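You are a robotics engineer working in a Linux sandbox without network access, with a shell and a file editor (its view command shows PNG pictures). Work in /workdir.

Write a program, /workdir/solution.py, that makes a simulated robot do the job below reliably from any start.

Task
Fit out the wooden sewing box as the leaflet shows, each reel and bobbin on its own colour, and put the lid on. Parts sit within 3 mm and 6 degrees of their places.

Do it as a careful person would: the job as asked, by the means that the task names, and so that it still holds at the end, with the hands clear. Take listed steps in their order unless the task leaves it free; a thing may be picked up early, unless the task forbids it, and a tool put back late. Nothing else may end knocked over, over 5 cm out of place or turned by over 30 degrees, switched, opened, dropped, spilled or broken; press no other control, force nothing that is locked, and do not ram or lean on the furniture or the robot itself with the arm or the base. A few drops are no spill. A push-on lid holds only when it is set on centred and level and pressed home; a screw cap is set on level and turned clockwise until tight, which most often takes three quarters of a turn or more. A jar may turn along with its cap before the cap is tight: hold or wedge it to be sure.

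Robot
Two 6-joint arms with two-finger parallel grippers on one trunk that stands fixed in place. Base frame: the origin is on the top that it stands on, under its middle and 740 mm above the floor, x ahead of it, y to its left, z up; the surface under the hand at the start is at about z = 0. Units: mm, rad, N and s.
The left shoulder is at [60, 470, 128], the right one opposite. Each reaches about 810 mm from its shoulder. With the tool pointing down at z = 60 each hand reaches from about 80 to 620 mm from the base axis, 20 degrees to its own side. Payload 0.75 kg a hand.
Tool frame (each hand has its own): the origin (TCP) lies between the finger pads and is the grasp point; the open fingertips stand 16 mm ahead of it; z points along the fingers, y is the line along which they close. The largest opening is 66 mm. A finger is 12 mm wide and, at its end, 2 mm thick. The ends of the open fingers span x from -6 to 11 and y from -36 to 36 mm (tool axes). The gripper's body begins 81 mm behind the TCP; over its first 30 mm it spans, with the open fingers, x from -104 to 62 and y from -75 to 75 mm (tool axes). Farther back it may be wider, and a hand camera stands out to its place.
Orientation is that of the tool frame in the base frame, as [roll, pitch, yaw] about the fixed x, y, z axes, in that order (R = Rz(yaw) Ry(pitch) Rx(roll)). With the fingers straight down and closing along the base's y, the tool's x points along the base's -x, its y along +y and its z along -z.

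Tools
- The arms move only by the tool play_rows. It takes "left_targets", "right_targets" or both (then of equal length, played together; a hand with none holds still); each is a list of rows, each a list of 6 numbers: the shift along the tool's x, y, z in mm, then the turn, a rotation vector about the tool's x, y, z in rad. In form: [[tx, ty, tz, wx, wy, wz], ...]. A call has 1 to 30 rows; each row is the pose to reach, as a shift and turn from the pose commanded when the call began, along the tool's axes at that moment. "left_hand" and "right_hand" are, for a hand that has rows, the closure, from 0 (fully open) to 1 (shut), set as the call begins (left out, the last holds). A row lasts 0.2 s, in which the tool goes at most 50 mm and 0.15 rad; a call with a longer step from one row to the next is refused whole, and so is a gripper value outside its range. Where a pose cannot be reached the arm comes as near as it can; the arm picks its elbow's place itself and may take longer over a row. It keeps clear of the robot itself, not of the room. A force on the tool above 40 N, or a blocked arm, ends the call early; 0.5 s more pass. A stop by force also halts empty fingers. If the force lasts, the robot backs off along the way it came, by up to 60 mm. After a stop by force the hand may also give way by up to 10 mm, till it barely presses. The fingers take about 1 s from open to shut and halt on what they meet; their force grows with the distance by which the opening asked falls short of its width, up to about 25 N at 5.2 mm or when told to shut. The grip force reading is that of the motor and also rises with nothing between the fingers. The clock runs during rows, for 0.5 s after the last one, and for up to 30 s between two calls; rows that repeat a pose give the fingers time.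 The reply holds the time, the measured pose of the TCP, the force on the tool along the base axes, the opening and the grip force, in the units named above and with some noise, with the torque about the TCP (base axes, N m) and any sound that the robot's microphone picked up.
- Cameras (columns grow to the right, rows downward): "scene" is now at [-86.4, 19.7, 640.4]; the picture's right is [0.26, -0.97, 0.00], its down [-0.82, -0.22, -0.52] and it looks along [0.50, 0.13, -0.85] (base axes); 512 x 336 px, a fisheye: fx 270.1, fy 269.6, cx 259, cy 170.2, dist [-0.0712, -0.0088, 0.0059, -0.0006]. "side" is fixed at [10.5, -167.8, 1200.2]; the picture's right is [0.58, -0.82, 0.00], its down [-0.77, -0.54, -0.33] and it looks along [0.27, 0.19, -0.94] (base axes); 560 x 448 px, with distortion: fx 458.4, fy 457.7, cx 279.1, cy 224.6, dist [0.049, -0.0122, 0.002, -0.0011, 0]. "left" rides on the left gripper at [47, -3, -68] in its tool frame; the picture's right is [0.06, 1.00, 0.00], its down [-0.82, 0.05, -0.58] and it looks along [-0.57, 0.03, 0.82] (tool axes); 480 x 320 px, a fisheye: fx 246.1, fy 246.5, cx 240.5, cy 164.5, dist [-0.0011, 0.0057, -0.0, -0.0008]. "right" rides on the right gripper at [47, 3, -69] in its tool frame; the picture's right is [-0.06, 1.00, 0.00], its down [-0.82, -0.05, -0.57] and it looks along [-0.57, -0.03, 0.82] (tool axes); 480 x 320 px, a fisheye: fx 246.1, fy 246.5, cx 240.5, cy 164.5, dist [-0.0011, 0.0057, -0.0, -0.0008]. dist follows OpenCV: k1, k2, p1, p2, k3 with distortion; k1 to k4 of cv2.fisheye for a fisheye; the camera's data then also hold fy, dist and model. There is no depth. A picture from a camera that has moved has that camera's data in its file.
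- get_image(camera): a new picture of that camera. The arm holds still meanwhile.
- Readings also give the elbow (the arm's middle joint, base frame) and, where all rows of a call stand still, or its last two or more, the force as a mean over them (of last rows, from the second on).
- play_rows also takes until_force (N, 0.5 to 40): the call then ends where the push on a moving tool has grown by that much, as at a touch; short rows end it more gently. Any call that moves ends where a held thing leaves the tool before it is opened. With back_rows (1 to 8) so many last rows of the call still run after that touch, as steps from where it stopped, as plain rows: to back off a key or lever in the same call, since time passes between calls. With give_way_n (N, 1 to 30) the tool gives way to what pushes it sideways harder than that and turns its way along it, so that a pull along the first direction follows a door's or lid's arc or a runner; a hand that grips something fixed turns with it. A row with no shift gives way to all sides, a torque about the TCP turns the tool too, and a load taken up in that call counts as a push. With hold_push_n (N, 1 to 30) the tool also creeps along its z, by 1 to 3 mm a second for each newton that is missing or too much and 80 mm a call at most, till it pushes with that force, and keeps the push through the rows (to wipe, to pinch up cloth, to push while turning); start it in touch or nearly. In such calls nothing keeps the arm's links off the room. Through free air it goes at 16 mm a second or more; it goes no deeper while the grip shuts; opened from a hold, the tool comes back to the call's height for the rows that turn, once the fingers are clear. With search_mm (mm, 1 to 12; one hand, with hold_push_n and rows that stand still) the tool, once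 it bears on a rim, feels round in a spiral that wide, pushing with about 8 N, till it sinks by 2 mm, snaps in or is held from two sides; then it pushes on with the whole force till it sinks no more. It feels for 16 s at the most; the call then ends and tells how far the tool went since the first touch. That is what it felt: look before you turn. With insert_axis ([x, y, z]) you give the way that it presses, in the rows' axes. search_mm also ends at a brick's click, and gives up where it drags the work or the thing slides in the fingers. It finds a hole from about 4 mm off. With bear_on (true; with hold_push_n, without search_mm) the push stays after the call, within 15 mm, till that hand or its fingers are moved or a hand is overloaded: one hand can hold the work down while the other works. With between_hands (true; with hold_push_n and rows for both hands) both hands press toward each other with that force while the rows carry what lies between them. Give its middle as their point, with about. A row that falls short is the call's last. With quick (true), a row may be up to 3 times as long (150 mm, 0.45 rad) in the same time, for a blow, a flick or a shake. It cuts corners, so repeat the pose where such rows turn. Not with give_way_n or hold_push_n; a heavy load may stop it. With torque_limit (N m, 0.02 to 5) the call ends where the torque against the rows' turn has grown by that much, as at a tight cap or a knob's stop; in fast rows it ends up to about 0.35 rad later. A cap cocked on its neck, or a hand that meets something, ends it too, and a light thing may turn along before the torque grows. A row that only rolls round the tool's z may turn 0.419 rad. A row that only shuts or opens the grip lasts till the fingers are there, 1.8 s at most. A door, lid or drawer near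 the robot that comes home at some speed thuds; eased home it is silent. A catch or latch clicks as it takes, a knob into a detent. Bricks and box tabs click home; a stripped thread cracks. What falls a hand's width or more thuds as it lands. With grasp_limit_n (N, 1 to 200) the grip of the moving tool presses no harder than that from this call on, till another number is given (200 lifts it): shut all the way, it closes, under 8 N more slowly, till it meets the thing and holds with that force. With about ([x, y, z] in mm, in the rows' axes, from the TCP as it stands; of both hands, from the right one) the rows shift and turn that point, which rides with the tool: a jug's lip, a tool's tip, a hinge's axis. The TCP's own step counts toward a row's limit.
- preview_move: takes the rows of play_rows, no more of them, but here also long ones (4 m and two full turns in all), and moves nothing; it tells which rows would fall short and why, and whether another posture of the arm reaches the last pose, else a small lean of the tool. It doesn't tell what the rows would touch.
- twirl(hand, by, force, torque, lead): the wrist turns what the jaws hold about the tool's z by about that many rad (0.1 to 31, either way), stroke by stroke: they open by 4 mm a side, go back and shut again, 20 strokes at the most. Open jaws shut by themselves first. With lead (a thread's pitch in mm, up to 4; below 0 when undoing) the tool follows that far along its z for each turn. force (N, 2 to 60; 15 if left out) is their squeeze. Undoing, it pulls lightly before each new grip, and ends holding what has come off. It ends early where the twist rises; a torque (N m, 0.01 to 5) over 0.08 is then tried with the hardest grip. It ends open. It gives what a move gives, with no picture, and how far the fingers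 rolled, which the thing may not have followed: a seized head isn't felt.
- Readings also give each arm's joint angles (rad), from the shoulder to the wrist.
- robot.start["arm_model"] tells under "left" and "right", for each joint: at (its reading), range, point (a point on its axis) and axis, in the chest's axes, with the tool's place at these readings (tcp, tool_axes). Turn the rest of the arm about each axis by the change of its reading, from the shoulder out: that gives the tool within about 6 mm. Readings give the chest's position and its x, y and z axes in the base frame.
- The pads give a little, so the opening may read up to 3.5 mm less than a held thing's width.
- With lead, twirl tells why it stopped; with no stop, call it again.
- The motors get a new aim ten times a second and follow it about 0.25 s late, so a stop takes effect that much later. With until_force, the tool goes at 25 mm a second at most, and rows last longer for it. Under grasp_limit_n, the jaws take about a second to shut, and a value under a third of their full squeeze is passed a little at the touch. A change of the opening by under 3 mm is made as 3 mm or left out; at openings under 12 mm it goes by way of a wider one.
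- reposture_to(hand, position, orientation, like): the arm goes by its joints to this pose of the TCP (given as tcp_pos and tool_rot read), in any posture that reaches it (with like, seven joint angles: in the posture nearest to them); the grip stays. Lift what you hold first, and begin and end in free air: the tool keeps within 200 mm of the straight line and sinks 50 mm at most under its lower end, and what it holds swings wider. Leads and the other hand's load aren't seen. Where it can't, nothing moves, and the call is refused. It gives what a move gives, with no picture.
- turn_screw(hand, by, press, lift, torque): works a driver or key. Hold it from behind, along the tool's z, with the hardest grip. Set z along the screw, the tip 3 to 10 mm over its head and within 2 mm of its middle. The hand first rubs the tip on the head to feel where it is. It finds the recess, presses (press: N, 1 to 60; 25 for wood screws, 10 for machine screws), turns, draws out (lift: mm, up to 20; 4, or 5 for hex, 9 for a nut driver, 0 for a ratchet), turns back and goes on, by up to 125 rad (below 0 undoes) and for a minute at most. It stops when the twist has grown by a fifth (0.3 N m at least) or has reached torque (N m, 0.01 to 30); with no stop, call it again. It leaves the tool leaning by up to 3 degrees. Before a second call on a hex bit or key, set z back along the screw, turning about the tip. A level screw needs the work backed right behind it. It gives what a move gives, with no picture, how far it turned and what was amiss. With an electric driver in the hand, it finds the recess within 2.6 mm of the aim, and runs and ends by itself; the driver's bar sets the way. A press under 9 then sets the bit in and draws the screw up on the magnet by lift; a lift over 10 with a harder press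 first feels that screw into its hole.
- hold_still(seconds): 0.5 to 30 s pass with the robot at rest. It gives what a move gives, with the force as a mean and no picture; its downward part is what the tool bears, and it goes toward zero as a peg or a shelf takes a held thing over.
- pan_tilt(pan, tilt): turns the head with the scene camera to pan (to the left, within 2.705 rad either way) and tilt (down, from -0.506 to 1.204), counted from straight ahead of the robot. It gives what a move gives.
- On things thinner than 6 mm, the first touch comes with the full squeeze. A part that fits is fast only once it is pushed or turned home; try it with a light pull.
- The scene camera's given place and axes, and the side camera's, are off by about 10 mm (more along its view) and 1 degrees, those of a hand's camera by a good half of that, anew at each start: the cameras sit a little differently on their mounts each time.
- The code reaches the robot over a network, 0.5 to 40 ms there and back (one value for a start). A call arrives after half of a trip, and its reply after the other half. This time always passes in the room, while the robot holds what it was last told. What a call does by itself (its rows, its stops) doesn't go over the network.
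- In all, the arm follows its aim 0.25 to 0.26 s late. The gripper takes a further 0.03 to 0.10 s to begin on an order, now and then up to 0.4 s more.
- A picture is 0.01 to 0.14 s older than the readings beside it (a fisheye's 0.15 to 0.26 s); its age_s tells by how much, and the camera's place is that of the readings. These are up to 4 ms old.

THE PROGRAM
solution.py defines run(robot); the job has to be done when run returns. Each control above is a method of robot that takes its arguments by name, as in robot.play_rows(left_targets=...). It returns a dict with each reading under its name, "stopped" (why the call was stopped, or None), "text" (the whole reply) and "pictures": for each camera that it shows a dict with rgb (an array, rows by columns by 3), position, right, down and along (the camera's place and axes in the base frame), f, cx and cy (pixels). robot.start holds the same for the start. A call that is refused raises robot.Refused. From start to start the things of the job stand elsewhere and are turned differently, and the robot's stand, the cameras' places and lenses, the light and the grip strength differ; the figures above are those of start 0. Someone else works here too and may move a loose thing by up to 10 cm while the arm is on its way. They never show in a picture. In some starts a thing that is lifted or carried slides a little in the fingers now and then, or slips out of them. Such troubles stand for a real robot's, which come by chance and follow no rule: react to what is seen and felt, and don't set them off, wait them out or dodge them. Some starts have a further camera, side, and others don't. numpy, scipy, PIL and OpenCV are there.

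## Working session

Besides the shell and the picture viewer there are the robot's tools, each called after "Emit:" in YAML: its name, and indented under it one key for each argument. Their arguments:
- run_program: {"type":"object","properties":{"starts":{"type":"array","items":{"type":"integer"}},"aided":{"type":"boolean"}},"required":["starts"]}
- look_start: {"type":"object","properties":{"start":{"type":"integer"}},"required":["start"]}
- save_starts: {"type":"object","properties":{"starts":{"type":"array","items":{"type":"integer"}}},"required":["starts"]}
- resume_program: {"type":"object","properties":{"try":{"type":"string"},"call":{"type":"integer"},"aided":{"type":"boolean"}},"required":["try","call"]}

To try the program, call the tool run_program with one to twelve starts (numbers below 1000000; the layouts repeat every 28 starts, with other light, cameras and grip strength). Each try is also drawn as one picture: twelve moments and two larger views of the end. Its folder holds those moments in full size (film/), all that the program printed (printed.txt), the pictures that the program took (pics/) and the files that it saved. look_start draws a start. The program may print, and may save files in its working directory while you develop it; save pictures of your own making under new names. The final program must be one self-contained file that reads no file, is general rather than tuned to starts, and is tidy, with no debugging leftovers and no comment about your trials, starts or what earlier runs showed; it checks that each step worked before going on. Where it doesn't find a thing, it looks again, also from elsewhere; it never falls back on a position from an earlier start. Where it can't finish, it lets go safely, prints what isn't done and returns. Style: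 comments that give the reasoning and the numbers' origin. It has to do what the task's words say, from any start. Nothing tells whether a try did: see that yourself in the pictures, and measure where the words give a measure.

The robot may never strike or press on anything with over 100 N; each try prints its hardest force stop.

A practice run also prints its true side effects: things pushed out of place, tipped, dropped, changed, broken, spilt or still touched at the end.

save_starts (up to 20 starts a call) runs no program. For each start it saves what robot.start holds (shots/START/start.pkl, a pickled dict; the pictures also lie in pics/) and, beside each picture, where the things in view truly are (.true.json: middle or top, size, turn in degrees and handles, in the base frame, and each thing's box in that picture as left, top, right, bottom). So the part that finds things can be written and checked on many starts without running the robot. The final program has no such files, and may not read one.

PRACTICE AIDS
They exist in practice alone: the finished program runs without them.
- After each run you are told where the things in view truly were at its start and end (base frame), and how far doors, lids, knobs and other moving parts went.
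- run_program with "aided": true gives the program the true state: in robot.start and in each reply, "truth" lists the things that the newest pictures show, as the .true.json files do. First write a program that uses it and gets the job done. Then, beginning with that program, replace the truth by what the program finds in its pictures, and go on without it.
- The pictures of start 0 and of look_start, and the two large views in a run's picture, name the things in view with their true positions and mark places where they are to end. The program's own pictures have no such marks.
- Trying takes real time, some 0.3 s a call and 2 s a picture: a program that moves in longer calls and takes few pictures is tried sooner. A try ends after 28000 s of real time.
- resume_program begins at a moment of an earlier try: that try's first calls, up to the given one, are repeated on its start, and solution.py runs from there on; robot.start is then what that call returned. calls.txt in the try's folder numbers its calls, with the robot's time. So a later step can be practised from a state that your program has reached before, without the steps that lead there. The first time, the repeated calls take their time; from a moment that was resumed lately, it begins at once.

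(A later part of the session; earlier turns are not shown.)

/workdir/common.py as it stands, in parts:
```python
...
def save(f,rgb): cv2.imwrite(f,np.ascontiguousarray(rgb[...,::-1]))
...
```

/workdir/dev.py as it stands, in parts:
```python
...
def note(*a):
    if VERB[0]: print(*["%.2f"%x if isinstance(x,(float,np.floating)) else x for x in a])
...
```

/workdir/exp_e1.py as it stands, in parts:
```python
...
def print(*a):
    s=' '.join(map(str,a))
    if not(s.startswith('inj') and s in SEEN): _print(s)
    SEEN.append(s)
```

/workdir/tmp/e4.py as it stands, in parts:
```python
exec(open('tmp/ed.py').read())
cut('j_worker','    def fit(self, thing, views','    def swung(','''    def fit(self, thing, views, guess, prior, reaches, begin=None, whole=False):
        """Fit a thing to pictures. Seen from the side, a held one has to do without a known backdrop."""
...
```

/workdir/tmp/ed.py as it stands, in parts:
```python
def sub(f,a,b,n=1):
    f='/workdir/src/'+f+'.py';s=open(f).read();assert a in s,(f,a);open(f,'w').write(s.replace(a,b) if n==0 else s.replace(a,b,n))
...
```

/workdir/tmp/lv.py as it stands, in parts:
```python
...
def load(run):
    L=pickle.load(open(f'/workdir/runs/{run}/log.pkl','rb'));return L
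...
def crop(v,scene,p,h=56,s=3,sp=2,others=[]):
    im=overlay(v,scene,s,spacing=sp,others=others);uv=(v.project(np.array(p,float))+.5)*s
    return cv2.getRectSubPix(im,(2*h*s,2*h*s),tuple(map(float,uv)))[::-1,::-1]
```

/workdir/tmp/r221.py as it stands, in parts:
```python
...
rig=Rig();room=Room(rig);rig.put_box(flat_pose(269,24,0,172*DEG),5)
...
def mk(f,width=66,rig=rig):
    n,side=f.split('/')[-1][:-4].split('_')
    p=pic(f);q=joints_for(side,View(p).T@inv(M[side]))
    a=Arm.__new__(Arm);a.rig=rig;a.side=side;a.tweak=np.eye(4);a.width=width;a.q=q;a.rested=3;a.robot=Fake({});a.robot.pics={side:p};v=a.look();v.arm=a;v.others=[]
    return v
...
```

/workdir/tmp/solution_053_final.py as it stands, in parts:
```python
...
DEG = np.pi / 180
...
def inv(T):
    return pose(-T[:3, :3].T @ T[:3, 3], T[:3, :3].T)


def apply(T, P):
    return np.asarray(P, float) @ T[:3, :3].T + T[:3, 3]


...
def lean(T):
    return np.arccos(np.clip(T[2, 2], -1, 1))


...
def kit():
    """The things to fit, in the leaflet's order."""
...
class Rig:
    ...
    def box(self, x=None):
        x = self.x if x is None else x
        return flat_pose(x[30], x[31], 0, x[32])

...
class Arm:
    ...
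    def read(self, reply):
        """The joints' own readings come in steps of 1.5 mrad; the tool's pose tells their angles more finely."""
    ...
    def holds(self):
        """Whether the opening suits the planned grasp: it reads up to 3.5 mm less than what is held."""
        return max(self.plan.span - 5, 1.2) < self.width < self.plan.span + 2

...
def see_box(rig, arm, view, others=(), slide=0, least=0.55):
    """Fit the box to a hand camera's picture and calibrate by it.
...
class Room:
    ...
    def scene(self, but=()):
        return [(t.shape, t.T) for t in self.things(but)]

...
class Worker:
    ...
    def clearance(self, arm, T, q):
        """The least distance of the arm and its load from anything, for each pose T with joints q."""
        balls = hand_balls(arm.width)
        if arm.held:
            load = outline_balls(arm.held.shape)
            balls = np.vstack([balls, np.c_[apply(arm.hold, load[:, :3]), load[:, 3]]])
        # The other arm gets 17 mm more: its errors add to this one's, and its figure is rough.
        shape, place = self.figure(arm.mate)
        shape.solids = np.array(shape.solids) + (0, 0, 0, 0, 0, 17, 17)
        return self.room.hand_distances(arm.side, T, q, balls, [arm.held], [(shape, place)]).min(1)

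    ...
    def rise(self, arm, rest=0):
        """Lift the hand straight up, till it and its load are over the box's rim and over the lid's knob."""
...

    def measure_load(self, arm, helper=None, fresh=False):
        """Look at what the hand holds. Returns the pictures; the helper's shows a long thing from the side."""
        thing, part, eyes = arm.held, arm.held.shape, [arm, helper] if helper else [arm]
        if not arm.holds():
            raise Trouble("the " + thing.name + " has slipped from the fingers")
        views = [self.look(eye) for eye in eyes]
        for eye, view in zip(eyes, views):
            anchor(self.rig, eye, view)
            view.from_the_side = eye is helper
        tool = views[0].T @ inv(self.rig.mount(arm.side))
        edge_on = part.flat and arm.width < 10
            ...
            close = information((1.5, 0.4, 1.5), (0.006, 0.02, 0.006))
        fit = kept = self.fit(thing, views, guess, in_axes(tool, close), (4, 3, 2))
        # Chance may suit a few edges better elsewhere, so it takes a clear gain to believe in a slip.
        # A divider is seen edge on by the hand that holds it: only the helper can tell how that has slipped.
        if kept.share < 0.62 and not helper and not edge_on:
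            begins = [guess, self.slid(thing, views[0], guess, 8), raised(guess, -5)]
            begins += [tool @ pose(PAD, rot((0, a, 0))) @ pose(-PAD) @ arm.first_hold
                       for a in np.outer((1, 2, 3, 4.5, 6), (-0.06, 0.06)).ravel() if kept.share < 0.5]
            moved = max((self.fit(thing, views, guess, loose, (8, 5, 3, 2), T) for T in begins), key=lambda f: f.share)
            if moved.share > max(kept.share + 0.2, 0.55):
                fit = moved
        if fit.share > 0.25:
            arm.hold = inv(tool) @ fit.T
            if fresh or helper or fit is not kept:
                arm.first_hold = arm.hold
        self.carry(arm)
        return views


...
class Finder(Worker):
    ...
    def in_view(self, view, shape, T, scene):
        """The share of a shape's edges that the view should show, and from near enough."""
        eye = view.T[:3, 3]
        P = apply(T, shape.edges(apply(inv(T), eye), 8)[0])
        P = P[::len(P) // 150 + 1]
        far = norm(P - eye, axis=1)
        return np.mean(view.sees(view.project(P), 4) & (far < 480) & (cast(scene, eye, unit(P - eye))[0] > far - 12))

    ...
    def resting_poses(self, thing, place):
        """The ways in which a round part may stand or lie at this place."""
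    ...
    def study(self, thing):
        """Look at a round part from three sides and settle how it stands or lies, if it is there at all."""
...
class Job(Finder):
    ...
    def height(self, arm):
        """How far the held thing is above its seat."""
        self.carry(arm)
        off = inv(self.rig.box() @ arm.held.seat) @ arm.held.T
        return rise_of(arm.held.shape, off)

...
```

```bash
cd /workdir && cat tmp/r221b.py; echo ------; cat tmp/r221c.py; echo ------; cat tmp/r221.py; echo -----; cat tmp/ed.py; echo ----; cat py; echo ----; cat build; echo ----; cat mkfinal; echo; sed -n 1,201p src/e_things.py
```

```text
__name__='x'
exec(open('tmp/r221.py').read())
rig.x,rig.P=pickle.load(open('tmp/r221.pkl','rb'))
job=Job.__new__(Job);job.room=room;job.rig=rig;job.lead=0
by={t.name:t for t in room.kit}
for t in room.kit[:12]: t.T=rig.box()@t.seat;t.seated=True
F=lambda n:next(f for f in fs if f.split('/')[-1].startswith('%d_'%n))
def see(n,w):
    v=mk(F(n),w);v.box_fit=see_box(rig,v.arm,v,room.scene([room.box]));return v
nc=by['needle case'];VERB[0]=1
for n in (836,839): see(n,60)
v=see(848,33)
nc.T=flat_pose(271,174,0);print(job.refit(nc,[v],7),job.refit(nc,[v],2),nc.T[:3,3])
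ims=[crop(v,[(nc.shape,nc.T)],nc.middle,60,3)]
a=v.arm;a.width=16.5;a.force=np.zeros(3)
tool=v.T@inv(rig.mount('left'))
# the tool at the grasp: pads on the case's axis at 40
R=tool[:3,:3];tool=pose(apply(nc.T,(0,0,40))-R@PAD,R)
a.hold=a.first_hold=inv(tool)@nc.T;a.held=nc;a.plan=type('P',(),dict(span=17.5))
print('hold',a.hold[:3,3],lean(tool)/DEG)
for n in (857,859,862,885):
    v=see(n,16.5);a.q=v.q;a.tweak=v.arm.tweak
    job.look=lambda arm,slide=0:v
    job.measure_load(a,fresh=n==857);print(n,v.box_fit and v.box_fit.share);job.height(a)
    ims.append(crop(v,[(nc.shape,nc.T),(BOX,rig.box())],nc.middle,60,3))
Image.fromarray(np.hstack(ims)).save('tmp/a.png')
a.held=None;nc.T=rig.box()@nc.seat;nc.seated=True
print('--- 909');v=see(909,30);print(job.sits(nc,[v]))
th=by['thimble'];th.T=rig.box()@th.seat;th.seated=True
print('--- 983');v=see(983,30);print(job.sits(th,[v]))
p=by['pincushion'];p.T=rig.box()@p.seat;p.seated=True
V={n:see(n,66) for n in (1024,1026,1030,1032,1035,1037)}
for t in (nc,th):
    print('---',t.name,{n:round(job.in_view(v,t.shape,t.T,room.scene([t])),2) for n,v in V.items()})
    for ns in ((1024,1026),(1024,1026,1030),(1024,1026,1030,1032),(1024,1026,1035),(1024,1026,1035,1037)):
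        print(ns,job.sits(t,[V[n] for n in ns]))
------
exec(open('tmp/r221b.py').read().split("for n in (857,859,862,885):")[0])
for n in (857,859):
    v=see(n,16.5);a.q=v.q;a.tweak=v.arm.tweak;job.look=lambda arm,slide=0:v
    job.measure_load(a,fresh=n==857)
H=a.first_hold.copy();rng=np.random.default_rng(0)
v=see(862,16.5);a.q=v.q;a.tweak=v.arm.tweak
for k in range(14):
    a.hold=a.first_hold=step(H,rng.normal(size=6)*(.6,.3,.6,.008,.012,0));job.measure_load(a)
print('885 with the hold as measured before');v=see(885,16.5);a.q=v.q;a.tweak=v.arm.tweak
for k in range(4):
    a.hold=a.first_hold=step(H,rng.normal(size=6)*(.6,.3,.6,.008,.012,0));job.measure_load(a)
------
exec(open('tmp/lv.py').read())
from PIL import Image
L=load('034_start109')['log']
def pic(f):
    p=json.load(open(f[:-4]+'.json'));p['rgb']=np.array(Image.open(f).convert('RGB'));return p
def nominal(side):
    e=next(e for e in L if e['side']==side);p=dict(e['pic']);p['rgb']=cv2.imdecode(p['rgb'],1)
    return inv(chain(side,e['q'])[0])@View(p).T
M={s:nominal(s) for s in SHOULDER}
rig=Rig();room=Room(rig);rig.put_box(flat_pose(269,24,0,172*DEG),5)
fs=sorted(glob.glob('runs/055_start221/pics/*.png'),key=lambda f:int(f.split('/')[-1].split('_')[0]))
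def mk(f,width=66,rig=rig):
    n,side=f.split('/')[-1][:-4].split('_')
    p=pic(f);q=joints_for(side,View(p).T@inv(M[side]))
    a=Arm.__new__(Arm);a.rig=rig;a.side=side;a.tweak=np.eye(4);a.width=width;a.q=q;a.rested=3;a.robot=Fake({});a.robot.pics={side:p};v=a.look();v.arm=a;v.others=[]
    return v
if __name__=='__main__':
  done=set();cnt={'left':0,'right':0}
  for f in fs:
    n,side=f.split('/')[-1][:-4].split('_');n=int(n)
    if side not in SHOULDER or n==0: continue
    if n>70: break
    v=mk(f)
    if side not in done:
        print(n,side,'mount',v.arm.learn_mount(v));done.add(side);continue
    b=see_box(rig,v.arm,v,room.scene([room.box]),(55,30,20)[min(cnt[side],2)]);cnt[side]+=bool(b)
    print(n,side,b and round(b.share,2),rig.box()[:3,3])
  pickle.dump((rig.x,rig.P),open('tmp/r221.pkl','wb'))
-----
def sub(f,a,b,n=1):
    f='/workdir/src/'+f+'.py';s=open(f).read();assert a in s,(f,a);open(f,'w').write(s.replace(a,b) if n==0 else s.replace(a,b,n))
def cut(f,a,b,new):
    f='/workdir/src/'+f+'.py';s=open(f).read();i=s.index(a);j=s.index(b,i) if b else len(s);open(f,'w').write(s[:i]+new+s[j:])
----
#!/bin/bash
cd /workdir; PYTHONPATH=$PYTHONPATH:/workdir OMP_NUM_THREADS=1 OPENBLAS_NUM_THREADS=1 exec python "$@"
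----
#!/bin/bash
cd /workdir; cat devhead.py src/[a-y]_*.py $1 devtail.py > solution.py; python -c "import ast;ast.parse(open('solution.py').read())"; python -m pyflakes solution.py 2>/dev/null | grep -v "imported but\|redefinition"
----
#!/bin/bash
cd /workdir; cat head.txt src/[a-y]_*.py | grep -v '^\s*note(\|^\s*TAG\[0\] = ' > final.py
python -m py_compile final.py && python -m pyflakes final.py; wc -l final.py; awk 'length>125' final.py | wc -l

# ----------------------------------------------------------------------------------------------
# The kit. Sizes in mm, as measured in hand-camera pictures; z = 0 is each thing's underside.
# ----------------------------------------------------------------------------------------------
COLOURS = {"yellow": (200, 160, 45), "green": (72, 114, 65), "blue": (66, 80, 122), "red": (160, 55, 47)}
# Places in the box, as the leaflet shows them: x along it, y toward the side with the reels.
FLOOR, BLOCK_TOP, POST_TOP, LINER_TOP, RIM = 10.3, 38.0, 29.7, 62.1, 67.7
REEL_PEGS = {"yellow": (-68, 44), "green": (68, 44), "blue": (108, 44), "red": (-108, 44)}
BOBBIN_PINS = {"yellow": (19, 63), "green": (-19, 25), "blue": (19, 25), "red": (-19, 63)}
TAPE_RING, CUSHION_RING, NEEDLE_SOCKET, THIMBLE_POST = (88, -44), (-88, -44), (20, -44), (-20, -44)


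def box_shape():
    s, slot = Shape(), 2.15
    s.block((-135, 135), (-91, 91), (2.7, FLOOR), FELT, edges=False).solid((-135, 135), (-91, 91), (0, FLOOR))
    for k in (-1, 1):
        s.block((-140, 140), sorted((k * 90.7, k * 96)), (2.7, RIM), WOOD, 0.5)
        s.block(sorted((k * 134.7, k * 140)), (-90.7, 90.7), (2.7, RIM), WOOD, 0.5)
        for x in ((-134.7, -44 - slot), (-44 + slot, 44 - slot), (44 + slot, 134.7)):
            s.block(x, sorted((k * 86, k * 90.7)), (FLOOR, LINER_TOP), WOOD, 0.5)
        for y in ((-86, -slot), (slot, 86)):
            s.block(sorted((k * 130, k * 134.7)), y, (FLOOR, LINER_TOP), WOOD, 0.5)
        # The slots for the dividers lie in shadow.
        for x in (-44, 44):
            s.block((x - slot, x + slot), sorted((k * 86.1, k * 90.7)), (FLOOR, 59), DIM, 0.5, False)
        s.block(sorted((k * 130.1, k * 134.7)), (-slot, slot), (FLOOR, 59), DIM, 0.5, False)
        for x, y, top in ((130, 86, LINER_TOP), (135, 91, RIM)):
            s.solid((-140, 140), (k * y, k * 96), (0, top)).solid((k * x, k * 140), (-96, 96), (0, top))
    s.block((-38, 38), (6, 82), (FLOOR, BLOCK_TOP), WOOD, 0.45).solid((-38, 38), (6, 82), (0, BLOCK_TOP))
    for colour, (x, y) in REEL_PEGS.items():
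        s.turned(x, y, [(17.1, FLOOR + 0.2), (5.3, FLOOR + 0.2)], COLOURS[colour])
        s.turned(x, y, [(2.8, FLOOR), (2.8, 42.3), (1.6, 43.8), (0, 43.8)], WOOD).post(x, y, (0, 44), 3)
    for colour, (x, y) in BOBBIN_PINS.items():
        s.turned(x, y, [(13.7, BLOCK_TOP + 0.2), (4.3, BLOCK_TOP + 0.2)], COLOURS[colour])
        s.turned(x, y, [(2.3, BLOCK_TOP), (2.3, 50.8), (1.3, 51.8), (0, 51.8)], BRASS).post(x, y, (0, 52), 3)
    for place, inner, outer, top in ((TAPE_RING, 25.35, 29.1, 18.4), (CUSHION_RING, 25.35, 29.1, 18.4),
                                     (NEEDLE_SOCKET, 10.25, 13.45, 30.3)):
        s.turned(*place, [(outer, FLOOR), (outer, top), (inner, top), (inner, FLOOR)], WOOD, 0.45)
        s.post(*place, (0, top), outer)
    s.turned(*THIMBLE_POST, [(11.9, FLOOR), (11.9, POST_TOP), (5, POST_TOP), (5, 46.8), (0, 46.8)], WOOD, 0.5)
    return s.post(*THIMBLE_POST, (0, POST_TOP), 12).post(*THIMBLE_POST, (0, 47), 5)


def rack_shape():
    s, colour = Shape(), (185, 150, 100)
    s.block((-75, 75), (-48, 48), (0, 8), colour, 0.55).solid((-75, 75), (-48, 48), (0, 8))
    for x in (-55, 55):
        for y in ((-48, -34.4), (-29.6, -2.4), (2.4, 29.6), (34.4, 48)):
            s.block((x - 8, x + 8), y, (8, 26), colour, 0.55)
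        s.solid((x - 8, x + 8), (-48, 48), (0, 26))
    return s


def board_shape():
    """The board that the bobbins come on, with its row of pins, row of pegs, post and ring."""
    s, colour = Shape(), (215, 182, 126)
    s.block((-104, 104), (-123, 123), (0, 8), colour, 0.55).solid((-104, 104), (-123, 123), (0, 8))
    rows = [(x, y, 2, top) for x, top in ((8, 24), (71, 22)) for y in (-90, -30, 30, 90)]
    for x, y, r, top in [*rows, (-61, 27, 3.5, 22)]:
        s.turned(x, y, [(r, 8), (r, top), (0, top)], WOOD, 0.45).post(x, y, (0, top), r + 0.5)
    return s.turned(-62, -22, [(12.7, 8), (12.7, 24), (10.2, 24), (10.2, 8)], WOOD, 0.4).post(-62, -22, (0, 24), 13)


def leaflet_shape():
    """The card, drawn lying flat, with its pictures; LEAFLET_LEAN stands it up, facing along -x."""
    s, dark, pale = Shape(), (115, 85, 50), (165, 135, 105)
    s.block((-208, 208), (4, 305), (-2, 0), PAPER).solid((-208, 208), (0, 305), (-40, 0))
    for u, v, colour in (((-168, -96), (197, 247), dark), ((-33, 37), (197, 247), pale), ((99, 169), (197, 247), pale),
                         ((-168, -96), (109, 159), pale), ((-64, 69), (102, 163), pale), ((99, 169), (109, 159), pale),
                         ((-168, -98), (21, 72), pale), ((-42, 48), (25, 87), dark), ((86, 186), (16, 84), dark),
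                         ((-196, 107), (279, 297), (140, 128, 112))):
        s.block(u, v, (0, 0.01), colour)
    return s


class Part(Shape):
    """A shape that gets picked up and fitted.

    width: between the pads. holds: places (x, z) on it for the pads, the best first.
    Heights above its seat: at gate it can catch on the box, under free it is past that, at drop it is let go.
    clear: a score above which a picture surely shows it."""

    def __init__(self, width, height, colour, holds, gate, free, drop, half_length=0.0):
        super().__init__()
        self.width, self.height, self.holds, self.half_length = width, height, holds, half_length
        self.colour, self.gate, self.free, self.clear = colour, gate, free, 0.75
        self.round, self.flat, self.flips, self.topples = not half_length, width < 10, False, 90 * DEG
        # The poses, in its seat's axes, in which it may be let go. A wide part leaves the fingers
        # little room: if need be it is let go higher, or leaning.
        self.leaves = [pose(UP * drop)] + [pose(UP * (drop + 4), rot(np.array(w) * 5 * DEG)) for w in (
            (0, 0, 0), (1, 1, 0), (1, -1, 0), (-1, 1, 0), (-1, -1, 0)) if width > 40]
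        if self.round:
            self.post(0, 0, (0, height), width / 2)

    def outline(self, profile, colour, shade=0.6):
        return self.turned(0, 0, profile, colour, shade)


def reel_shape(colour):
    s = Part(28, 44, colour, [(0, 35), (0, 27)], gate=33.5, free=29, drop=3)
    s.flips = True
    for z, k in ((0, 1), (44, -1)):
        s.outline([(3.25, z), (4.4, z)], WOOD).outline([(4.4, z), (11.3, z)], colour)
        s.outline([(11.3, z), (13.9, z + k * 0.5), (13.9, z + k * 3.05), (12.95, z + k * 3.05)], WOOD, 0.7)
    return s.outline([(3.25, 0), (3.25, 44)], DIM).outline([(12.95, 3.05), (12.95, 40.95)], colour, 0.5)


def bobbin_shape(colour):
    s = Part(20.4, 12, colour, [(0, 10)], gate=13.8, free=9.5, drop=3)
    s.flips = True
    s.outline([(2.9, 12), (10.15, 12), (10.15, 11), (9.65, 11), (9.65, 1), (10.15, 1)], colour, 0.6)
    return s.outline([(10.15, 1), (10.15, 0), (2.9, 0)], colour, 0.4).outline([(2.9, 0), (2.9, 12)], DIM)


def tape_shape():
    s = Part(48.5, 21, (215, 125, 136), [(0, 18.5)], gate=8.1, free=14, drop=5.5)
    s.outline([(0, 0), (22, 0), (24.25, 1.7), (24.25, 17.1), (20.8, 20.5), (7.7, 20.5)], s.colour, 0.7)
    return s.outline([(7.7, 20.5), (7.7, 21), (0, 21)], (215, 205, 185))


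def needle_case_shape():
    s = Part(17.5, 50.5, (95, 68, 45), [(0, 40), (0, 31)], gate=20, free=15, drop=3)
    s.dull = True
    s.outline([(0, 0), (7.3, 0), (8.6, 1.5), (8.6, 31), (8.75, 31)], s.colour, 0.7)
    s.outline([(8.75, 31), (8.75, 34)], BRASS, 0.8)
    return s.outline([(8.75, 34), (8.75, 45.8), (7.3, 49), (0, 50.5)], s.colour, 0.7)


def thimble_shape():
    s = Part(18, 22, (195, 185, 168), [(0, 14)], gate=17, free=12, drop=2)
    s.shiny, s.topples, s.clear = True, 96 * DEG, 0.62
    s.outline([(8.3, 0), (9.6, 0), (9.5, 2), (6.5, 20.8), (0, 22)], s.colour, 0.58)
    return s.outline([(8.3, 0), (5.5, 20), (0, 20)], (50, 46, 42))


def pincushion_shape():
    s = Part(48.6, 34.5, (145, 47, 44), [(0, 19.5), (0, 24)], gate=8.1, free=14, drop=5)
    s.outline([(0, 0), (12, 0), (17.5, 2.5), (21, 5.5), (23, 9), (24.3, 14), (24.3, 18), (23.6, 22), (22, 27),
               (19.5, 30), (16.5, 32), (12, 33.7), (7.1, 34.5)], s.colour, 0.8)
    return s.outline([(7.1, 34.5), (0, 34.5)], (65, 90, 58))


def divider_shape(half_length, notches, notched_above):
    holds = [(x, 36.5) for x in (0, -20, 20, -35, 35, -55, 55, -66, 66) if not notched_above or abs(abs(x) - 44) > 15]
    colour = (185, 150, 100)
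    s = Part(4, 44, colour, holds, gate=51.8, free=50.3, drop=0, half_length=half_length)
    whole, cut = ((0, 22), (22, 44)) if notched_above else ((22, 44), (0, 22))
    s.block((-half_length, half_length), (-2, 2), whole, colour, 0.55)
    ends = [-half_length, *[x + k * 2.3 for x in notches for k in (-1, 1)], half_length]
    for x in zip(ends[::2], ends[1::2]):
        s.block(x, (-2, 2), cut, colour, 0.55)
    return s.solid((-half_length, half_length), (-2, 2), (0, 44))


def lid_shape():
    colour = (200, 150, 90)
    s = Part(28, 36, colour, [(0, 26)], gate=5.6, free=4.1, drop=0, half_length=134)
    for k in (-1, 1):
        s.block((-134, 134), sorted((k * 69.9, k * 89.8)), (0, 7), colour, 0.5)
        s.block(sorted((k * 114, k * 134)), (-69.9, 69.9), (0, 7), colour, 0.5)
    s.block((-11, 11), (-69.9, 69.9), (0, 7), colour, 0.5).solid((-134, 134), (-90, 90), (0, 7)).post(0, 0, (0, 37), 14)
    return s.outline([(7, 7), (7, 13.2), (12.4, 19), (14.1, 24), (13.9, 29), (11.2, 34.2), (0, 36)], (75, 45, 28), 0.8)


BOX, RACK, BOARD, LEAFLET, LID = box_shape(), rack_shape(), board_shape(), leaflet_shape(), lid_shape()
LONG_DIVIDER, SHORT_DIVIDER = divider_shape(133.8, (-44, 44), True), divider_shape(89.8, (0,), False)
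LYING_DIVIDER = [pose((0, 22 * k, 2), rot((k * np.pi / 2, 0, 0))) for k in (1, -1)]
LEAFLET_LEAN = pose(R=rot((0, 0, -np.pi / 2)) @ rot((60 * DEG, 0, 0)))


class Thing:
    """A shape in the room at the pose T (None while unknown), perhaps with a seat in the box.

    score: how well a hand camera's picture last bore that pose out. last: where it was before it went missing."""

    def __init__(self, name, shape, seat=None):
        self.name, self.shape, self.seat = name, shape, seat
        self.T, self.last, self.taken_at, self.score, self.not_at = None, None, None, 0.0, []
        self.seated = self.handled = False

    def lose(self):
        self.last = self.last if self.T is None else self.T
        self.T, self.seated, self.score = None, False, 0.0

    @property
    def middle(self):
        return apply(self.T, (0, 0, self.shape.height / 2))


def kit():
    """The things to fit, in the leaflet's order."""
    things = [Thing("long divider", LONG_DIVIDER, flat_pose(0, 0, FLOOR))]
    things += [Thing("short divider", SHORT_DIVIDER, flat_pose(x, 0, FLOOR, np.pi / 2)) for x in (-44, 44)]
    things += [Thing(c + " reel", reel_shape(COLOURS[c]), flat_pose(*p, FLOOR)) for c, p in REEL_PEGS.items()]
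    things += [Thing(c + " bobbin", bobbin_shape(COLOURS[c]), flat_pose(*p, BLOCK_TOP)) for c, p in BOBBIN_PINS.items()]
    return things + [Thing("tape measure", tape_shape(), flat_pose(*TAPE_RING, FLOOR)),
                     Thing("needle case", needle_case_shape(), flat_pose(*NEEDLE_SOCKET, FLOOR)),
                     Thing("thimble", thimble_shape(), flat_pose(*THIMBLE_POST, POST_TOP)),
                     Thing("pincushion", pincushion_shape(), flat_pose(*CUSHION_RING, FLOOR)),
                     Thing("lid", LID, flat_pose(0, 0, LINER_TOP))]
```

```bash
cd /workdir && cat > tmp/x.py <<'EOF'
exec(open('tmp/ed.py').read())
sub('j_worker','''    def measure_load(self, arm, helper=None, fresh=False):
        """Look at what the hand holds. Returns the pictures; the helper's shows a long thing from the side."""
''','''    def measure_load(self, arm, helper=None, fresh=False, pushed=False):
        """Look at what the hand holds. Returns the pictures; the helper's shows a long thing from the side.

        fresh: it has just been taken. pushed: it may have met something since it was last measured."""
''')
sub('j_worker','''            moved = max((self.fit(thing, views, guess, loose, (8, 5, 3, 2), T) for T in begins), key=lambda f: f.share)
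            if moved.share > max(kept.share + 0.2, 0.55):
                fit = moved
''','''            fits = [self.fit(thing, views, guess, loose, (8, 5, 3, 2), T) for T in begins]
            # A round part's outline changes little as it swings, and it is too light to swing without a push.
            doubt = 0 if fresh or not part.round else 0.15 if pushed else 1
            merits = [f.share - doubt * (lean(inv(guess) @ f.T) > 0.1) for f in fits]
            if max(merits) > max(kept.share + 0.2, 0.55):
                fit = fits[np.argmax(merits)]
''')
EOF
./py tmp/x.py; grep -n "measure_load" src/*.py; cat tmp/lv.py; time ./py tmp/r221b.py 2>&1 | tail -60
```

```text
src/j_worker.py:217:    def measure_load(self, arm, helper=None, fresh=False, pushed=False):
src/l_job.py:138:            view = self.measure_load(arm, fresh=True)[0]
src/l_job.py:200:            view = self.measure_load(arm)[0]
src/l_job.py:202:            fits = [v.box_fit for v in (self.measure_load(arm, helper) if helper else [view]) if v.box_fit]
src/l_job.py:243:            self.measure_load(arm, helper)
src/l_job.py:270:            self.measure_load(arm, helper)
src/l_job.py:274:                self.measure_load(arm, helper)
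src/l_job.py:283:                self.measure_load(arm, helper)
src/l_job.py:309:        self.measure_load(arm)
src/l_job.py:324:        self.measure_load(giver)
src/l_job.py:338:        self.measure_load(taker, fresh=True)
src/l_job.py:422:                    self.measure_load(arm)
from dev import *
def load(run):
    L=pickle.load(open(f'/workdir/runs/{run}/log.pkl','rb'));return L
def logview(e,x=None):
    rig=Rig();rig.x=e['x'] if x is None else x
    p=dict(e['pic'])
    if p['rgb'].ndim<3: p['rgb']=cv2.imdecode(p['rgb'],1)
    a=Arm.__new__(Arm);a.rig=rig;a.side=e['side'];a.tweak=e.get('tweak',np.eye(4));a.width=e['width'];a.q=e['q'];a.rested=3;a.robot=Fake({});a.robot.pics={a.side:p};v=a.look();v.rig=rig;v.arm=a;a.q=e['q'];return v
def logroom(e):
    rig=Rig();rig.x=e['x'];room=Room(rig)
    for t,(n,T) in zip((room.rack,room.board,room.leaflet,*room.kit),e['things']): t.T=T
    return room
def crop(v,scene,p,h=56,s=3,sp=2,others=[]):
    im=overlay(v,scene,s,spacing=sp,others=others);uv=(v.project(np.array(p,float))+.5)*s
    return cv2.getRectSubPix(im,(2*h*s,2*h*s),tuple(map(float,uv)))[::-1,::-1]
refit needle case 140 0.61 [-1.03  2.21  0.5 ]
refit needle case 140 0.63 [0.03 0.06 0.11]
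True True [270.   176.27   0.6 ]
hold [ 3.44  0.36 49.  ] 179.37292053604313
load 69 0.75 0.75 [-0.06 -0.66 -0.76  0.8  -0.36 -0.  ] w 16.50
857 0.8045325779036827
off [  -0.56 -108.71   70.95] [  -0.15   -0.63 -172.4 ] [0. 0. 0.]
load 80 0.70 0.70 [-0.13 -0.11  0.12  0.12  0.01 -0.  ] w 16.50
859 0.786593707250342
off [ 0.06 -0.87 69.4 ] [   0.45   -0.2  -105.33] [0. 0. 0.]
load 77 0.52 0.52 [ 0.07  0.25 -0.06  0.01  0.11  0.  ] w 16.50
862 0.741424802110818
off [ 0.11 -0.49 27.07] [   0.24   -0.24 -105.05] [0. 0. 0.]
load 74 0.45 0.45 [-0.66 -0.03 -0.42  0.2   0.43  0.  ] w 16.50
885 0.6433260393873085
off [ 8.45 -0.38 23.21] [  17.96  -12.61 -104.2 ] [0. 0. 0.]
--- 909
sits needle case 1 38 0.34 0.31 0.73 4.11 3.15
there True
None
--- 983
sits thimble 1 91 0.64 0.52 0.26 1.31 2.42
there True
True
--- needle case {1024: np.float64(0.89), 1026: np.float64(0.92), 1030: np.float64(0.71), 1032: np.float64(0.0), 1035: np.float64(0.82), 1037: np.float64(0.85)}
sits needle case 2 147 0.52 0.21 1.99 1.83 0.72
there False
(1024, 1026) False
sits needle case 3 224 0.37 0.23 2.36 -0.37 0.56
there False
(1024, 1026, 1030) False
sits needle case 4 224 0.37 0.23 2.36 -0.37 0.56
there False
(1024, 1026, 1030, 1032) False
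sits needle case 3 210 0.39 0.32 1.33 1.16 2.46
there True
(1024, 1026, 1035) None
sits needle case 4 262 0.34 0.29 1.20 -0.14 2.93
there True
(1024, 1026, 1035, 1037) None
--- thimble {1024: np.float64(0.88), 1026: np.float64(1.0), 1030: np.float64(0.34), 1032: np.float64(0.5), 1035: np.float64(0.94), 1037: np.float64(0.92)}
sits thimble 2 167 0.62 0.56 0.60 1.53 4.91
there True
(1024, 1026) True
sits thimble 3 204 0.68 0.51 1.17 4.59 2.36
there True
(1024, 1026, 1030) True
sits thimble 4 248 0.64 0.49 1.56 0.13 1.30
there True
(1024, 1026, 1030, 1032) True
sits thimble 3 260 0.61 0.54 0.94 0.23 4.23
there True
(1024, 1026, 1035) True
sits thimble 4 355 0.56 0.54 0.25 -0.65 1.73
there True
(1024, 1026, 1035, 1037) True
real	0m6.313s
user	0m5.926s
sys	0m0.367s
```

```bash
cd /workdir && cat > tmp/x.py <<'EOF'
exec(open('tmp/ed.py').read())
sub('l_job','''            self.measure_load(arm, helper)
            note("over", self.height(arm))''','''            self.measure_load(arm, helper, pushed=attempt > 0)
            note("over", self.height(arm))''')
sub('l_job','''                if arm.held:
                    self.measure_load(arm)
                    self.rise(arm)''','''                if arm.held:
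                    self.measure_load(arm, pushed=True)
                    self.rise(arm)''')
EOF
./py tmp/x.py; ./py tmp/r221c.py 2>&1 | tail -24; grep -n "def cast" -A32 src/b_shape.py; grep -n "dull" src/*.py; grep -n "221" -A0 runs/055_start221/printed.txt | head; tail -30 runs/055_start221/printed.txt; ls runs/055_start221
```

```text
refit needle case 140 0.63 [0.03 0.06 0.11]
True True [270.   176.27   0.6 ]
hold [ 3.44  0.36 49.  ] 179.37292053604313
load 69 0.75 0.75 [-0.06 -0.66 -0.76  0.8  -0.36 -0.  ] w 16.50
load 80 0.70 0.70 [-0.13 -0.11  0.12  0.12  0.01 -0.  ] w 16.50
load 77 0.49 0.49 [-0.12  0.28 -0.31 -0.06  0.31  0.  ] w 16.50
load 80 0.55 0.55 [-0.57  0.13 -0.12  0.12  0.16 -0.  ] w 16.50
load 75 0.29 0.56 [ 1.48  0.38  0.51  0.45  0.51 -0.  ] w 16.50
load 75 0.47 0.47 [-0.2  -0.06 -0.25 -0.15  0.29  0.  ] w 16.50
load 77 0.52 0.52 [-0.31  0.26 -0.08  0.16  0.13 -0.  ] w 16.50
load 76 0.53 0.53 [ 0.58  0.29  0.06  0.02 -0.01 -0.  ] w 16.50
load 75 0.44 0.44 [ 0.09  0.26 -0.16 -0.03  0.25  0.  ] w 16.50
load 79 0.56 0.56 [-0.42  0.1   0.01  0.16 -0.09 -0.  ] w 16.50
load 77 0.57 0.57 [-0.87  0.06 -0.26  0.08  0.18 -0.  ] w 16.50
load 78 0.49 0.49 [ 0.24  0.24 -0.18 -0.2   0.19  0.  ] w 16.50
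load 76 0.50 0.50 [ 0.1   0.57 -0.25  0.16  0.23 -0.  ] w 16.50
load 78 0.58 0.58 [-0.79  0.17 -0.26  0.28  0.16 -0.  ] w 16.50
load 77 0.36 0.63 [-0.66  0.6  -0.36  0.43  1.18 -0.  ] w 16.50
load 78 0.60 0.60 [-0.14 -0.09 -0.11 -0.09  0.15  0.  ] w 16.50
885 with the hold as measured before
load 73 0.38 0.62 [ 0.94 -0.32 -0.53  0.18  2.53 -0.  ] w 16.50
load 77 0.48 0.48 [-0.38 -0.09 -0.26  0.13  0.34 -0.  ] w 16.50
load 73 0.45 0.45 [-0.44  0.11 -0.26  0.2   0.3  -0.  ] w 16.50
load 78 0.28 0.61 [ 0.13  0.07 -0.53  1.43  2.38 -0.01] w 16.50
53:    def cast(self, eye, d):
54-        """Distance, colour and normal where rays from eye along d first meet the shape."""
55-        n = len(d)
56-        best, look, normal = np.full(n, np.inf), np.zeros((n, 4)), np.zeros((n, 3))
57-        every = np.arange(n)
58-        d = np.where(np.abs(d) < 1e-9, 1e-9, d)
59-        if self.blocks:
60-            B = np.array(self.blocks, float)
61-            enter, leave = [], []
62-            for k in range(3):
63-                a, b = (B[:, k] - eye[k]) / d[:, k:k + 1], (B[:, k + 3] - eye[k]) / d[:, k:k + 1]
64-                enter.append(np.minimum(a, b))
65-                leave.append(np.maximum(a, b))
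66-            t = np.maximum(np.maximum(enter[0], enter[1]), enter[2])
67-            t = np.where((t <= np.minimum(np.minimum(leave[0], leave[1]), leave[2])) & (t > 0), t, np.inf)
68-            i = t.argmin(1)
69-            axis = np.stack([e[every, i] for e in enter], 1).argmax(1)
70-            best, look = t[every, i], B[i, 6:]
71-            normal[every, axis] = -np.sign(d[every, axis])
72-        for x, y, segments, middle, reach in self.lathes():
73-            o = eye - (x, y, 0)
74-            to_middle = UP * middle - o
75-            near = np.flatnonzero(to_middle @ to_middle - (d @ to_middle) ** 2 < reach ** 2)
76-            if not len(near):
77-                continue
78-            e = d[near]
79-            dd, od, oo = (e[:, :2] ** 2).sum(1)[:, None], (e[:, :2] @ o[:2])[:, None], o[:2] @ o[:2]
80-            r0, z0, r1, z1 = segments[:, 2:6].T
81-            level = np.abs(z1 - z0) < 1e-6
82-            slope = (r1 - r0) / np.where(level, 1, z1 - z0)
83-            r_eye, dz = r0 + slope * (o[2] - z0), e[:, 2:]
84-            a, b, c = dd - (slope * dz) ** 2, od - r_eye * slope * dz, oo - r_eye ** 2
85-            root = np.sqrt(np.maximum(b * b - a * c, 0))
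--
155:def cast(scene, eye, d):
156-    """Distance, shaded colour and index (-1: the table) of what rays meet in [(shape, pose), ...]."""
157-    best = np.where(d[:, 2] < -1e-3, -eye[2] / np.minimum(d[:, 2], -1e-3), 1e4)
158-    colour, which = np.tile(np.array(TABLE, float), (len(d), 1)), np.full(len(d), -1)
159-    for i, (shape, T) in enumerate(scene):
160-        middle, radius = shape.ball()
161-        to_middle = apply(T, middle) - eye
162-        near = np.flatnonzero(to_middle @ to_middle - (d @ to_middle) ** 2 < radius ** 2)
163-        if len(near):
164-            t, look, normal = shape.cast(apply(inv(T), eye), d[near] @ T[:3, :3])
165-            hit = t < best[near]
166-            facing_up = np.clip(normal[hit] @ T[2, :3], 0, 1)[:, None]
167-            colour[near[hit]] = look[hit, :3] * (look[hit, 3:] + (1 - look[hit, 3:]) * facing_up)
168-            best[near[hit]], which[near[hit]] = t[hit], i
169-    return best, colour, which
170-
171-
src/b_shape.py:19:        # A dull thing may be lighter or darker than the shadows behind it.
src/b_shape.py:20:        self.round = self.flat = self.shiny = self.dull = False
src/c_fit.py:117:    return Edges(view, P[keep], D[keep], change[keep], outline[keep] & shape.dull, shape.shiny)
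src/e_things.py:122:    s.dull = True
src/k_find.py:296:        Only the things in_box are sought in the box as well: its shadows would pass for the dull ones."""
The box is fitted out and its lid is on.
calls.txt
film
film.png
pics
printed.txt
solution.py
```

```bash
cd /workdir && cat tmp/end055.py | head -40; cat tmp/end044.py | head -40; sed -n 840,915p runs/055_start221/calls.txt | cut -c1-150
```

```text
import sys; sys.path.insert(0,'tmp')
from end044 import check
D={
209:[(218,20,-5),(218,20,-5),(262,16,85),(174,24,85),(114,73),(204,85),(329,55),(240,43),(289,58),(201,46),(154,69),(242,81),(125,-17),(301,-31),(194,-21),(234,-26)],
211:[(340,39,-88),(340,39,92),(341,-5,2),(339,83,2),(381,149),(403,60),(388,-67),(365,22),(386,-27),(364,60),(382,109),(403,23),(294,125),(299,-51),(296,57),(297,18)],
212:[(305,16,0),(305,16,0),(349,17,90),(261,17,90),(197,61),(286,79),(413,61),(324,42),(373,61),(286,41),(237,61),(324,80),(217,-29),(394,-27),(285,-26),(325,-28)],
213:[(228,48,27),(228,48,-153),(268,68,117),(189,28,117),(112,39),(182,96),(305,136),(233,79),(269,117),(200,62),(147,57),(216,113),(169,-33),(327,48),(228,1),(266,17)],
214:[(281,-9,-90),(281,-9,90),(281,-52,1),(280,36,1),(324,100),(344,11),(326,-116),(306,-27),(326,-76),(306,11),(325,60),(344,-27),(236,81),(238,-97),(237,11),(237,-30)],
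216:[(231,5,96),(231,5,96),(227,49,6),(236,-39,6),(199,-107),(171,-20),(176,107),(204,21),(180,68),(209,-17),(194,-68),(167,17),(284,-79),(266,98),(277,-11),(274,29)],
217:[(246,42,-167),(246,42,-167),(203,32,103),(289,52,103),(362,24),(279,-16),(151,-25),(233,14),(190,-16),(270,22),(322,15),(242,-24),(323,106),(150,65),(256,91),(217,80)],
219:[(217,45,-91),(217,45,89),(216,2,179),(218,89,-2),(264,152),(281,63),(258,-63),(241,26),(259,-23),(243,64),(263,113),(279,25),(174,136),(171,-42),(174,66),(173,26)],
220:[(224,55,91),(224,55,91),(224,99,-179),(224,11,-180),(181,-53),(161,35),(178,162),(198,74),(179,122),(199,35),(180,-13),(161,74),(267,-32),(267,144),(268,34),(267,76)],
221:[(269,24,172),(269,23,172),(225,30,82),(313,18,82),(369,-35),(278,-42),(155,-5),(246,2),(195,-10),(283,-4),(330,-29),(241,-37),(362,55),(187,80),(305,65),(261,68)],
222:[(314,13,-95),(314,13,85),(311,-31,-5),(318,57,175),(368,116),(379,26),(349,-99),(338,-8),(352,-59),(341,29),(364,76),(375,-12),(278,104),(263,-70),(272,36),(269,-4)],
223:[(282,5,87),(282,5,87),(284,49,-3),(280,-38,-3),(233,-101),(219,-11),(243,116),(258,25),(241,76),(256,-12),(235,-61),(220,27),(321,-84),(330,92),(325,-18),(326,23)],
}
check(D)
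import numpy as np
# box(x,y,yaw), long(x,y,yaw), s1, s2, rr, rb, br, bb, gr, gb, yr, yb, pin, tape, thimble, needle
D={
166:[(315,11,-96),(314,11,84),(310,-33,-6),(319,55,174),(369,115),(380,24),(348,-101),(337,-10),(352,-61),(341,27),(365,75),(375,-14),(279,103),(262,-72),(272,34),(269,-5)],
167:[(282,6,87),(282,5,87),(284,50,-3),(280,-39,-3),(233,-100),(218,-11),(243,116),(258,26),(242,76),(256,-12),(235,-61),(220,27),(322,-84),(331,92),(325,-17),(326,23)],
168:[(238,85,-5),(238,85,175),(282,82,85),(195,89,-95),(135,139),(225,150),(350,119),(259,109),(310,123),(222,112),(175,135),(263,147),(145,49),(321,32),(215,44),(254,40)],
169:[(326,56,-92),(325,56,88),(324,12,-2),(327,100,-2),(373,162),(390,74),(366,-53),(350,37),(367,-13),(351,74),(372,123),(388,36),(286,144),(278,-31),(282,78),(282,38)],
170:[(269,54,-147),(268,55,33),(232,31,123),(306,79,123),(383,76),(319,12),(202,-41),(266,23),(236,-20),(298,44),(350,54),(287,-9),(320,138),(171,44),(262,102),(228,79)],
171:[(286,-13,-87),(286,-13,93),(289,-56,3),(284,32,3),(325,97),(348,10),(336,-119),(312,-30),(334,-78),(310,8),(327,58),(350,-28),(239,73),(247,-102),(241,5),(244,-35)],
172:[(278,44,-95),(278,44,85),(274,1,175),(282,88,-5),(331,148),(343,57),(312,-67),(300,23),(315,-27),(304,61),(327,108),(339,20),(242,136),(226,-39),(236,69),(232,29)],
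173:[(272,1,-92),(272,1,88),(270,-43,178),(274,45,178),(320,107),(336,18),(312,-108),(296,-18),(314,-68),(298,19),(318,68),(335,-20),(233,89),(224,-85),(229,22),(228,-18)],
174:[(262,-10,-91),(263,-10,89),(261,-54,179),(263,34,-1),(308,97),(325,8),(304,-119),(287,-29),(305,-79),(288,9),(308,57),(325,-30),(222,78),(217,-97),(220,11),(218,-30)],
175:[(192,-8,-84),(191,-8,96),(196,-52,-174),(187,36,-174),(225,103),(252,17),(247,-111),(218,-24),(242,-71),(215,13),(228,64),(256,-21),(138,75),(156,-100),(145,9),(150,-33)],
176:[(229,61,170),(229,61,-10),(185,69,-100),(272,54,80),(328,-1),(236,-4),(115,37),(206,40),(154,30),(243,33),(288,6),(199,3),(322,88),(150,119),(257,101),(218,107)],
177:[(243,7,33),(243,7,32),(281,30,122),(206,-17,122),(129,-14),(193,50),(311,101),(246,38),(277,80),(213,18),(162,7),(226,70),(194,-77),(342,17),(250,-42),(283,-20)],
}
names='long s1 s2 rr rb br bb gr gb yr yb pin tape thimble needle'.split()
seat=dict(long=(0,0),rr=(-108,44),yr=(-68,44),gr=(68,44),br=(108,44),rb=(-19,63),yb=(19,63),gb=(-19,25),bb=(19,25),tape=(88,-44),pin=(-88,-44),needle=(20,-44),thimble=(-20,-44))
def check(D):
  for s,v in D.items():
    bx,by,yaw=v[0]
    P=np.array([p[:2] for p in v[1:]],float)
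    def local(bx,by,yaw):
        c,n=np.cos(np.radians(yaw)),np.sin(np.radians(yaw))
        return (P-[bx,by])@np.array([[c,-n],[n,c]])
    L=local(bx,by,yaw)
    T=np.array([seat[k] if k in seat else (44*np.sign(L[i,0]),0) for i,k in enumerate(names)],float)
    e=np.hypot(*(L-T).T)
    # the box pose is rounded to 1 mm / 1 deg: refine it inside its rounding from the post-held parts
    best=None
    held=[i for i,k in enumerate(names) if k in('rr','yr','gr','br','rb','yb','gb','bb','s1','s2','long')]
    for dx in np.linspace(-.5,.5,5):
      for dy in np.linspace(-.5,.5,5):
        for da in np.linspace(-.5,.5,11):
            r=np.hypot(*(local(bx+dx,by+dy,yaw+da)-T).T)
            q=(r[held]**2).sum()
            if best is None or q<best[0]: best=(q,r)
    r=best[1]
    ang=[abs((v[1][2]-yaw+90)%180-90)]+[abs((v[k][2]-yaw)%180-90) for k in (2,3)]
    print(s,'raw worst %.1f (%s)'%(e.max(),names[e.argmax()]),' refined worst %.1f (%s)'%(r.max(),names[r.argmax()]),' pin %.1f tape %.1f'%(r[11],r[12]),' divider angles',ang, 'short sides',np.sign(L[1,0])*np.sign(L[2,0]))
840 826.8 s play_rows
841 827.6 s play_rows
842 828.3 s play_rows
843 829.1 s play_rows
844 829.8 s play_rows
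845 830.5 s play_rows
846 831.2 s play_rows
847 831.9 s play_rows
848 832.7 s play_rows
849 833.4 s play_rows
850 834.1 s play_rows
851 834.8 s play_rows
852 835.5 s play_rows
853 836.2 s play_rows
854 837.0 s play_rows
855 839.0 s play_rows
856 840.7 s play_rows
857 840.7 s get_image
858 844.9 s play_rows
859 844.9 s get_image
860 849.5 s play_rows
861 849.5 s get_image
862 852.5 s play_rows
863 852.5 s get_image
864 855.0 s play_rows
865 855.0 s preview_move
866 855.0 s preview_move
867 857.0 s play_rows
868 857.0 s preview_move
869 857.0 s get_image
870 858.4 s play_rows
871 859.9 s play_rows
872 859.9 s get_image
873 860.7 s play_rows
874 861.4 s play_rows
875 862.1 s play_rows
876 862.9 s play_rows
877 863.6 s play_rows
878 864.3 s play_rows
879 865.2 s play_rows
880 867.1 s play_rows
881 867.1 s get_image
882 871.1 s play_rows
883 871.1 s get_image
884 872.0 s play_rows
885 873.3 s play_rows
886 873.3 s get_image
887 874.1 s play_rows
888 874.8 s play_rows
889 875.5 s play_rows
890 876.3 s play_rows
891 877.0 s play_rows
892 877.7 s play_rows
893 878.4 s play_rows
894 879.1 s play_rows
895 879.9 s play_rows
896 880.6 s play_rows
897 881.3 s play_rows
898 882.0 s play_rows
899 882.7 s play_rows
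900 883.4 s play_rows
901 884.1 s play_rows
902 884.9 s play_rows
903 885.8 s play_rows
904 887.1 s play_rows
905 887.1 s get_image
906 887.9 s play_rows
907 888.6 s play_rows
908 889.3 s play_rows
909 890.0 s play_rows
910 890.7 s play_rows
911 891.5 s play_rows
912 892.2 s play_rows
913 892.9 s play_rows
914 893.6 s play_rows
915 894.3 s play_rows
```

```bash
cd /workdir && cat > tmp/r221d.py <<'EOF'
__name__='x'
exec(open('tmp/r221.py').read())
rig.x,rig.P=pickle.load(open('tmp/r221.pkl','rb'))
job=Job.__new__(Job);job.room=room;job.rig=rig;job.lead=0
by={t.name:t for t in room.kit}
for t in room.kit[:12]: t.T=rig.box()@t.seat;t.seated=True
F=lambda n:next(f for f in fs if f.split('/')[-1].startswith('%d_'%n))
def see(n,w):
    v=mk(F(n),w);v.box_fit=see_box(rig,v.arm,v,room.scene([room.box]));return v
nc=by['needle case'];VERB[0]=1
print([f.split('/')[-1] for f in fs if 850<int(f.split('/')[-1].split('_')[0])<1045])
job.notice=lambda *a,**k:None
import sys
ns=eval(sys.argv[1])
V=[see(n,66) for n in ns]
job.close_views=lambda *a,**k:iter(V)
nc.T=rig.box()@nc.seat;nc.seated=False;nc.score=0
print([ (round(T[2,3],1),round(lean(T),2)) for T in job.resting_poses(nc,nc.middle)])
job.study(nc)
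print(nc.T if nc.T is None else (nc.middle,apply(inv(rig.box()),nc.middle),lean(nc.T)/DEG,nc.score))
T=nc.T if nc.T is not None else nc.last
ims=[crop(v,[(nc.shape,T)],apply(rig.box()@nc.seat,(-10,0,25)),60,3) for v in V]
Image.fromarray(np.hstack(ims)).save('tmp/a.png')
EOF
./py tmp/r221d.py "(911,913,915)" 2>&1 | tail -12 | cut -c1-900
```

```text
['857_left.png', '859_left.png', '862_left.png', '885_left.png', '909_left.png', '911_left.png', '913_left.png', '915_left.png', '922_left.png', '925_left.png', '934_left.png', '936_left.png', '939_left.png', '958_left.png', '983_left.png', '989_left.png', '992_left.png', '1000_left.png', '1002_left.png', '1005_left.png', '1018_left.png', '1021_left.png', '1024_left.png', '1026_left.png', '1030_right.png', '1032_right.png', '1035_left.png', '1037_left.png', '1044_right.png']
[(np.float64(10.3), np.float64(0.0)), (np.float64(10.3), np.float64(0.0)), (np.float64(14.3), np.float64(0.16)), (np.float64(14.3), np.float64(0.16)), (np.float64(14.3), np.float64(0.16)), (np.float64(14.3), np.float64(0.16)), (np.float64(14.3), np.float64(0.16)), (np.float64(14.3), np.float64(0.16)), (np.float64(19.1), np.float64(1.57)), (np.float64(19.1), np.float64(1.57)), (np.float64(19.1), np.float64(1.57)), (np.float64(19.1), np.float64(1.57)), (np.float64(19.1), np.float64(1.57)), (np.float64(19.1), np.float64(1.57)), (np.float64(19.1), np.float64(1.57)), (np.float64(19.1), np.float64(1.57)), (np.float64(19.1), np.float64(1.57)), (np.float64(19.1), np.float64(1.57)), (np.float64(19.1), np.float64(1.57)), (np.float64(19.1), np.float64(1.57))]
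(array([254.92,  71.72,  35.55]), array([ 20.  , -44.  ,  35.55]), np.float64(0.0), 0)
```

```bash
cd /workdir && cat >> tmp/r221d.py <<'EOF'
sc=room.scene([nc])
print([round(job.in_view(v,nc.shape,rig.box()@nc.seat,sc),2) for v in V],[v.box_fit and round(v.box_fit.share,2) for v in V])
EOF
./py tmp/r221d.py "(909,911,913,915)" 2>&1 | tail -3 | cut -c1-400; cp tmp/a.png tmp/a1.png;  ./py tmp/r221d.py "(1024,1026,1035,1037)" 2>&1 | tail -3 | cut -c1-400
```

```text
study needle case [0.71] 0.03 [252.42  70.05  10.38]
(array([252.13,  70.79,  35.62]), array([ 22.64, -42.7 ,  35.62]), np.float64(1.811257620846429), 0.8)
[np.float64(1.0), np.float64(0.0), np.float64(0.0), np.float64(0.0)] [None, None, None, None]
study needle case [0.52 0.37 0.52] 0.16 [254.75  69.24  14.29]
None
[np.float64(0.89), np.float64(0.92), np.float64(0.82), np.float64(0.85)] [np.float64(0.79), np.float64(0.7), np.float64(0.69), np.float64(0.68)]
```

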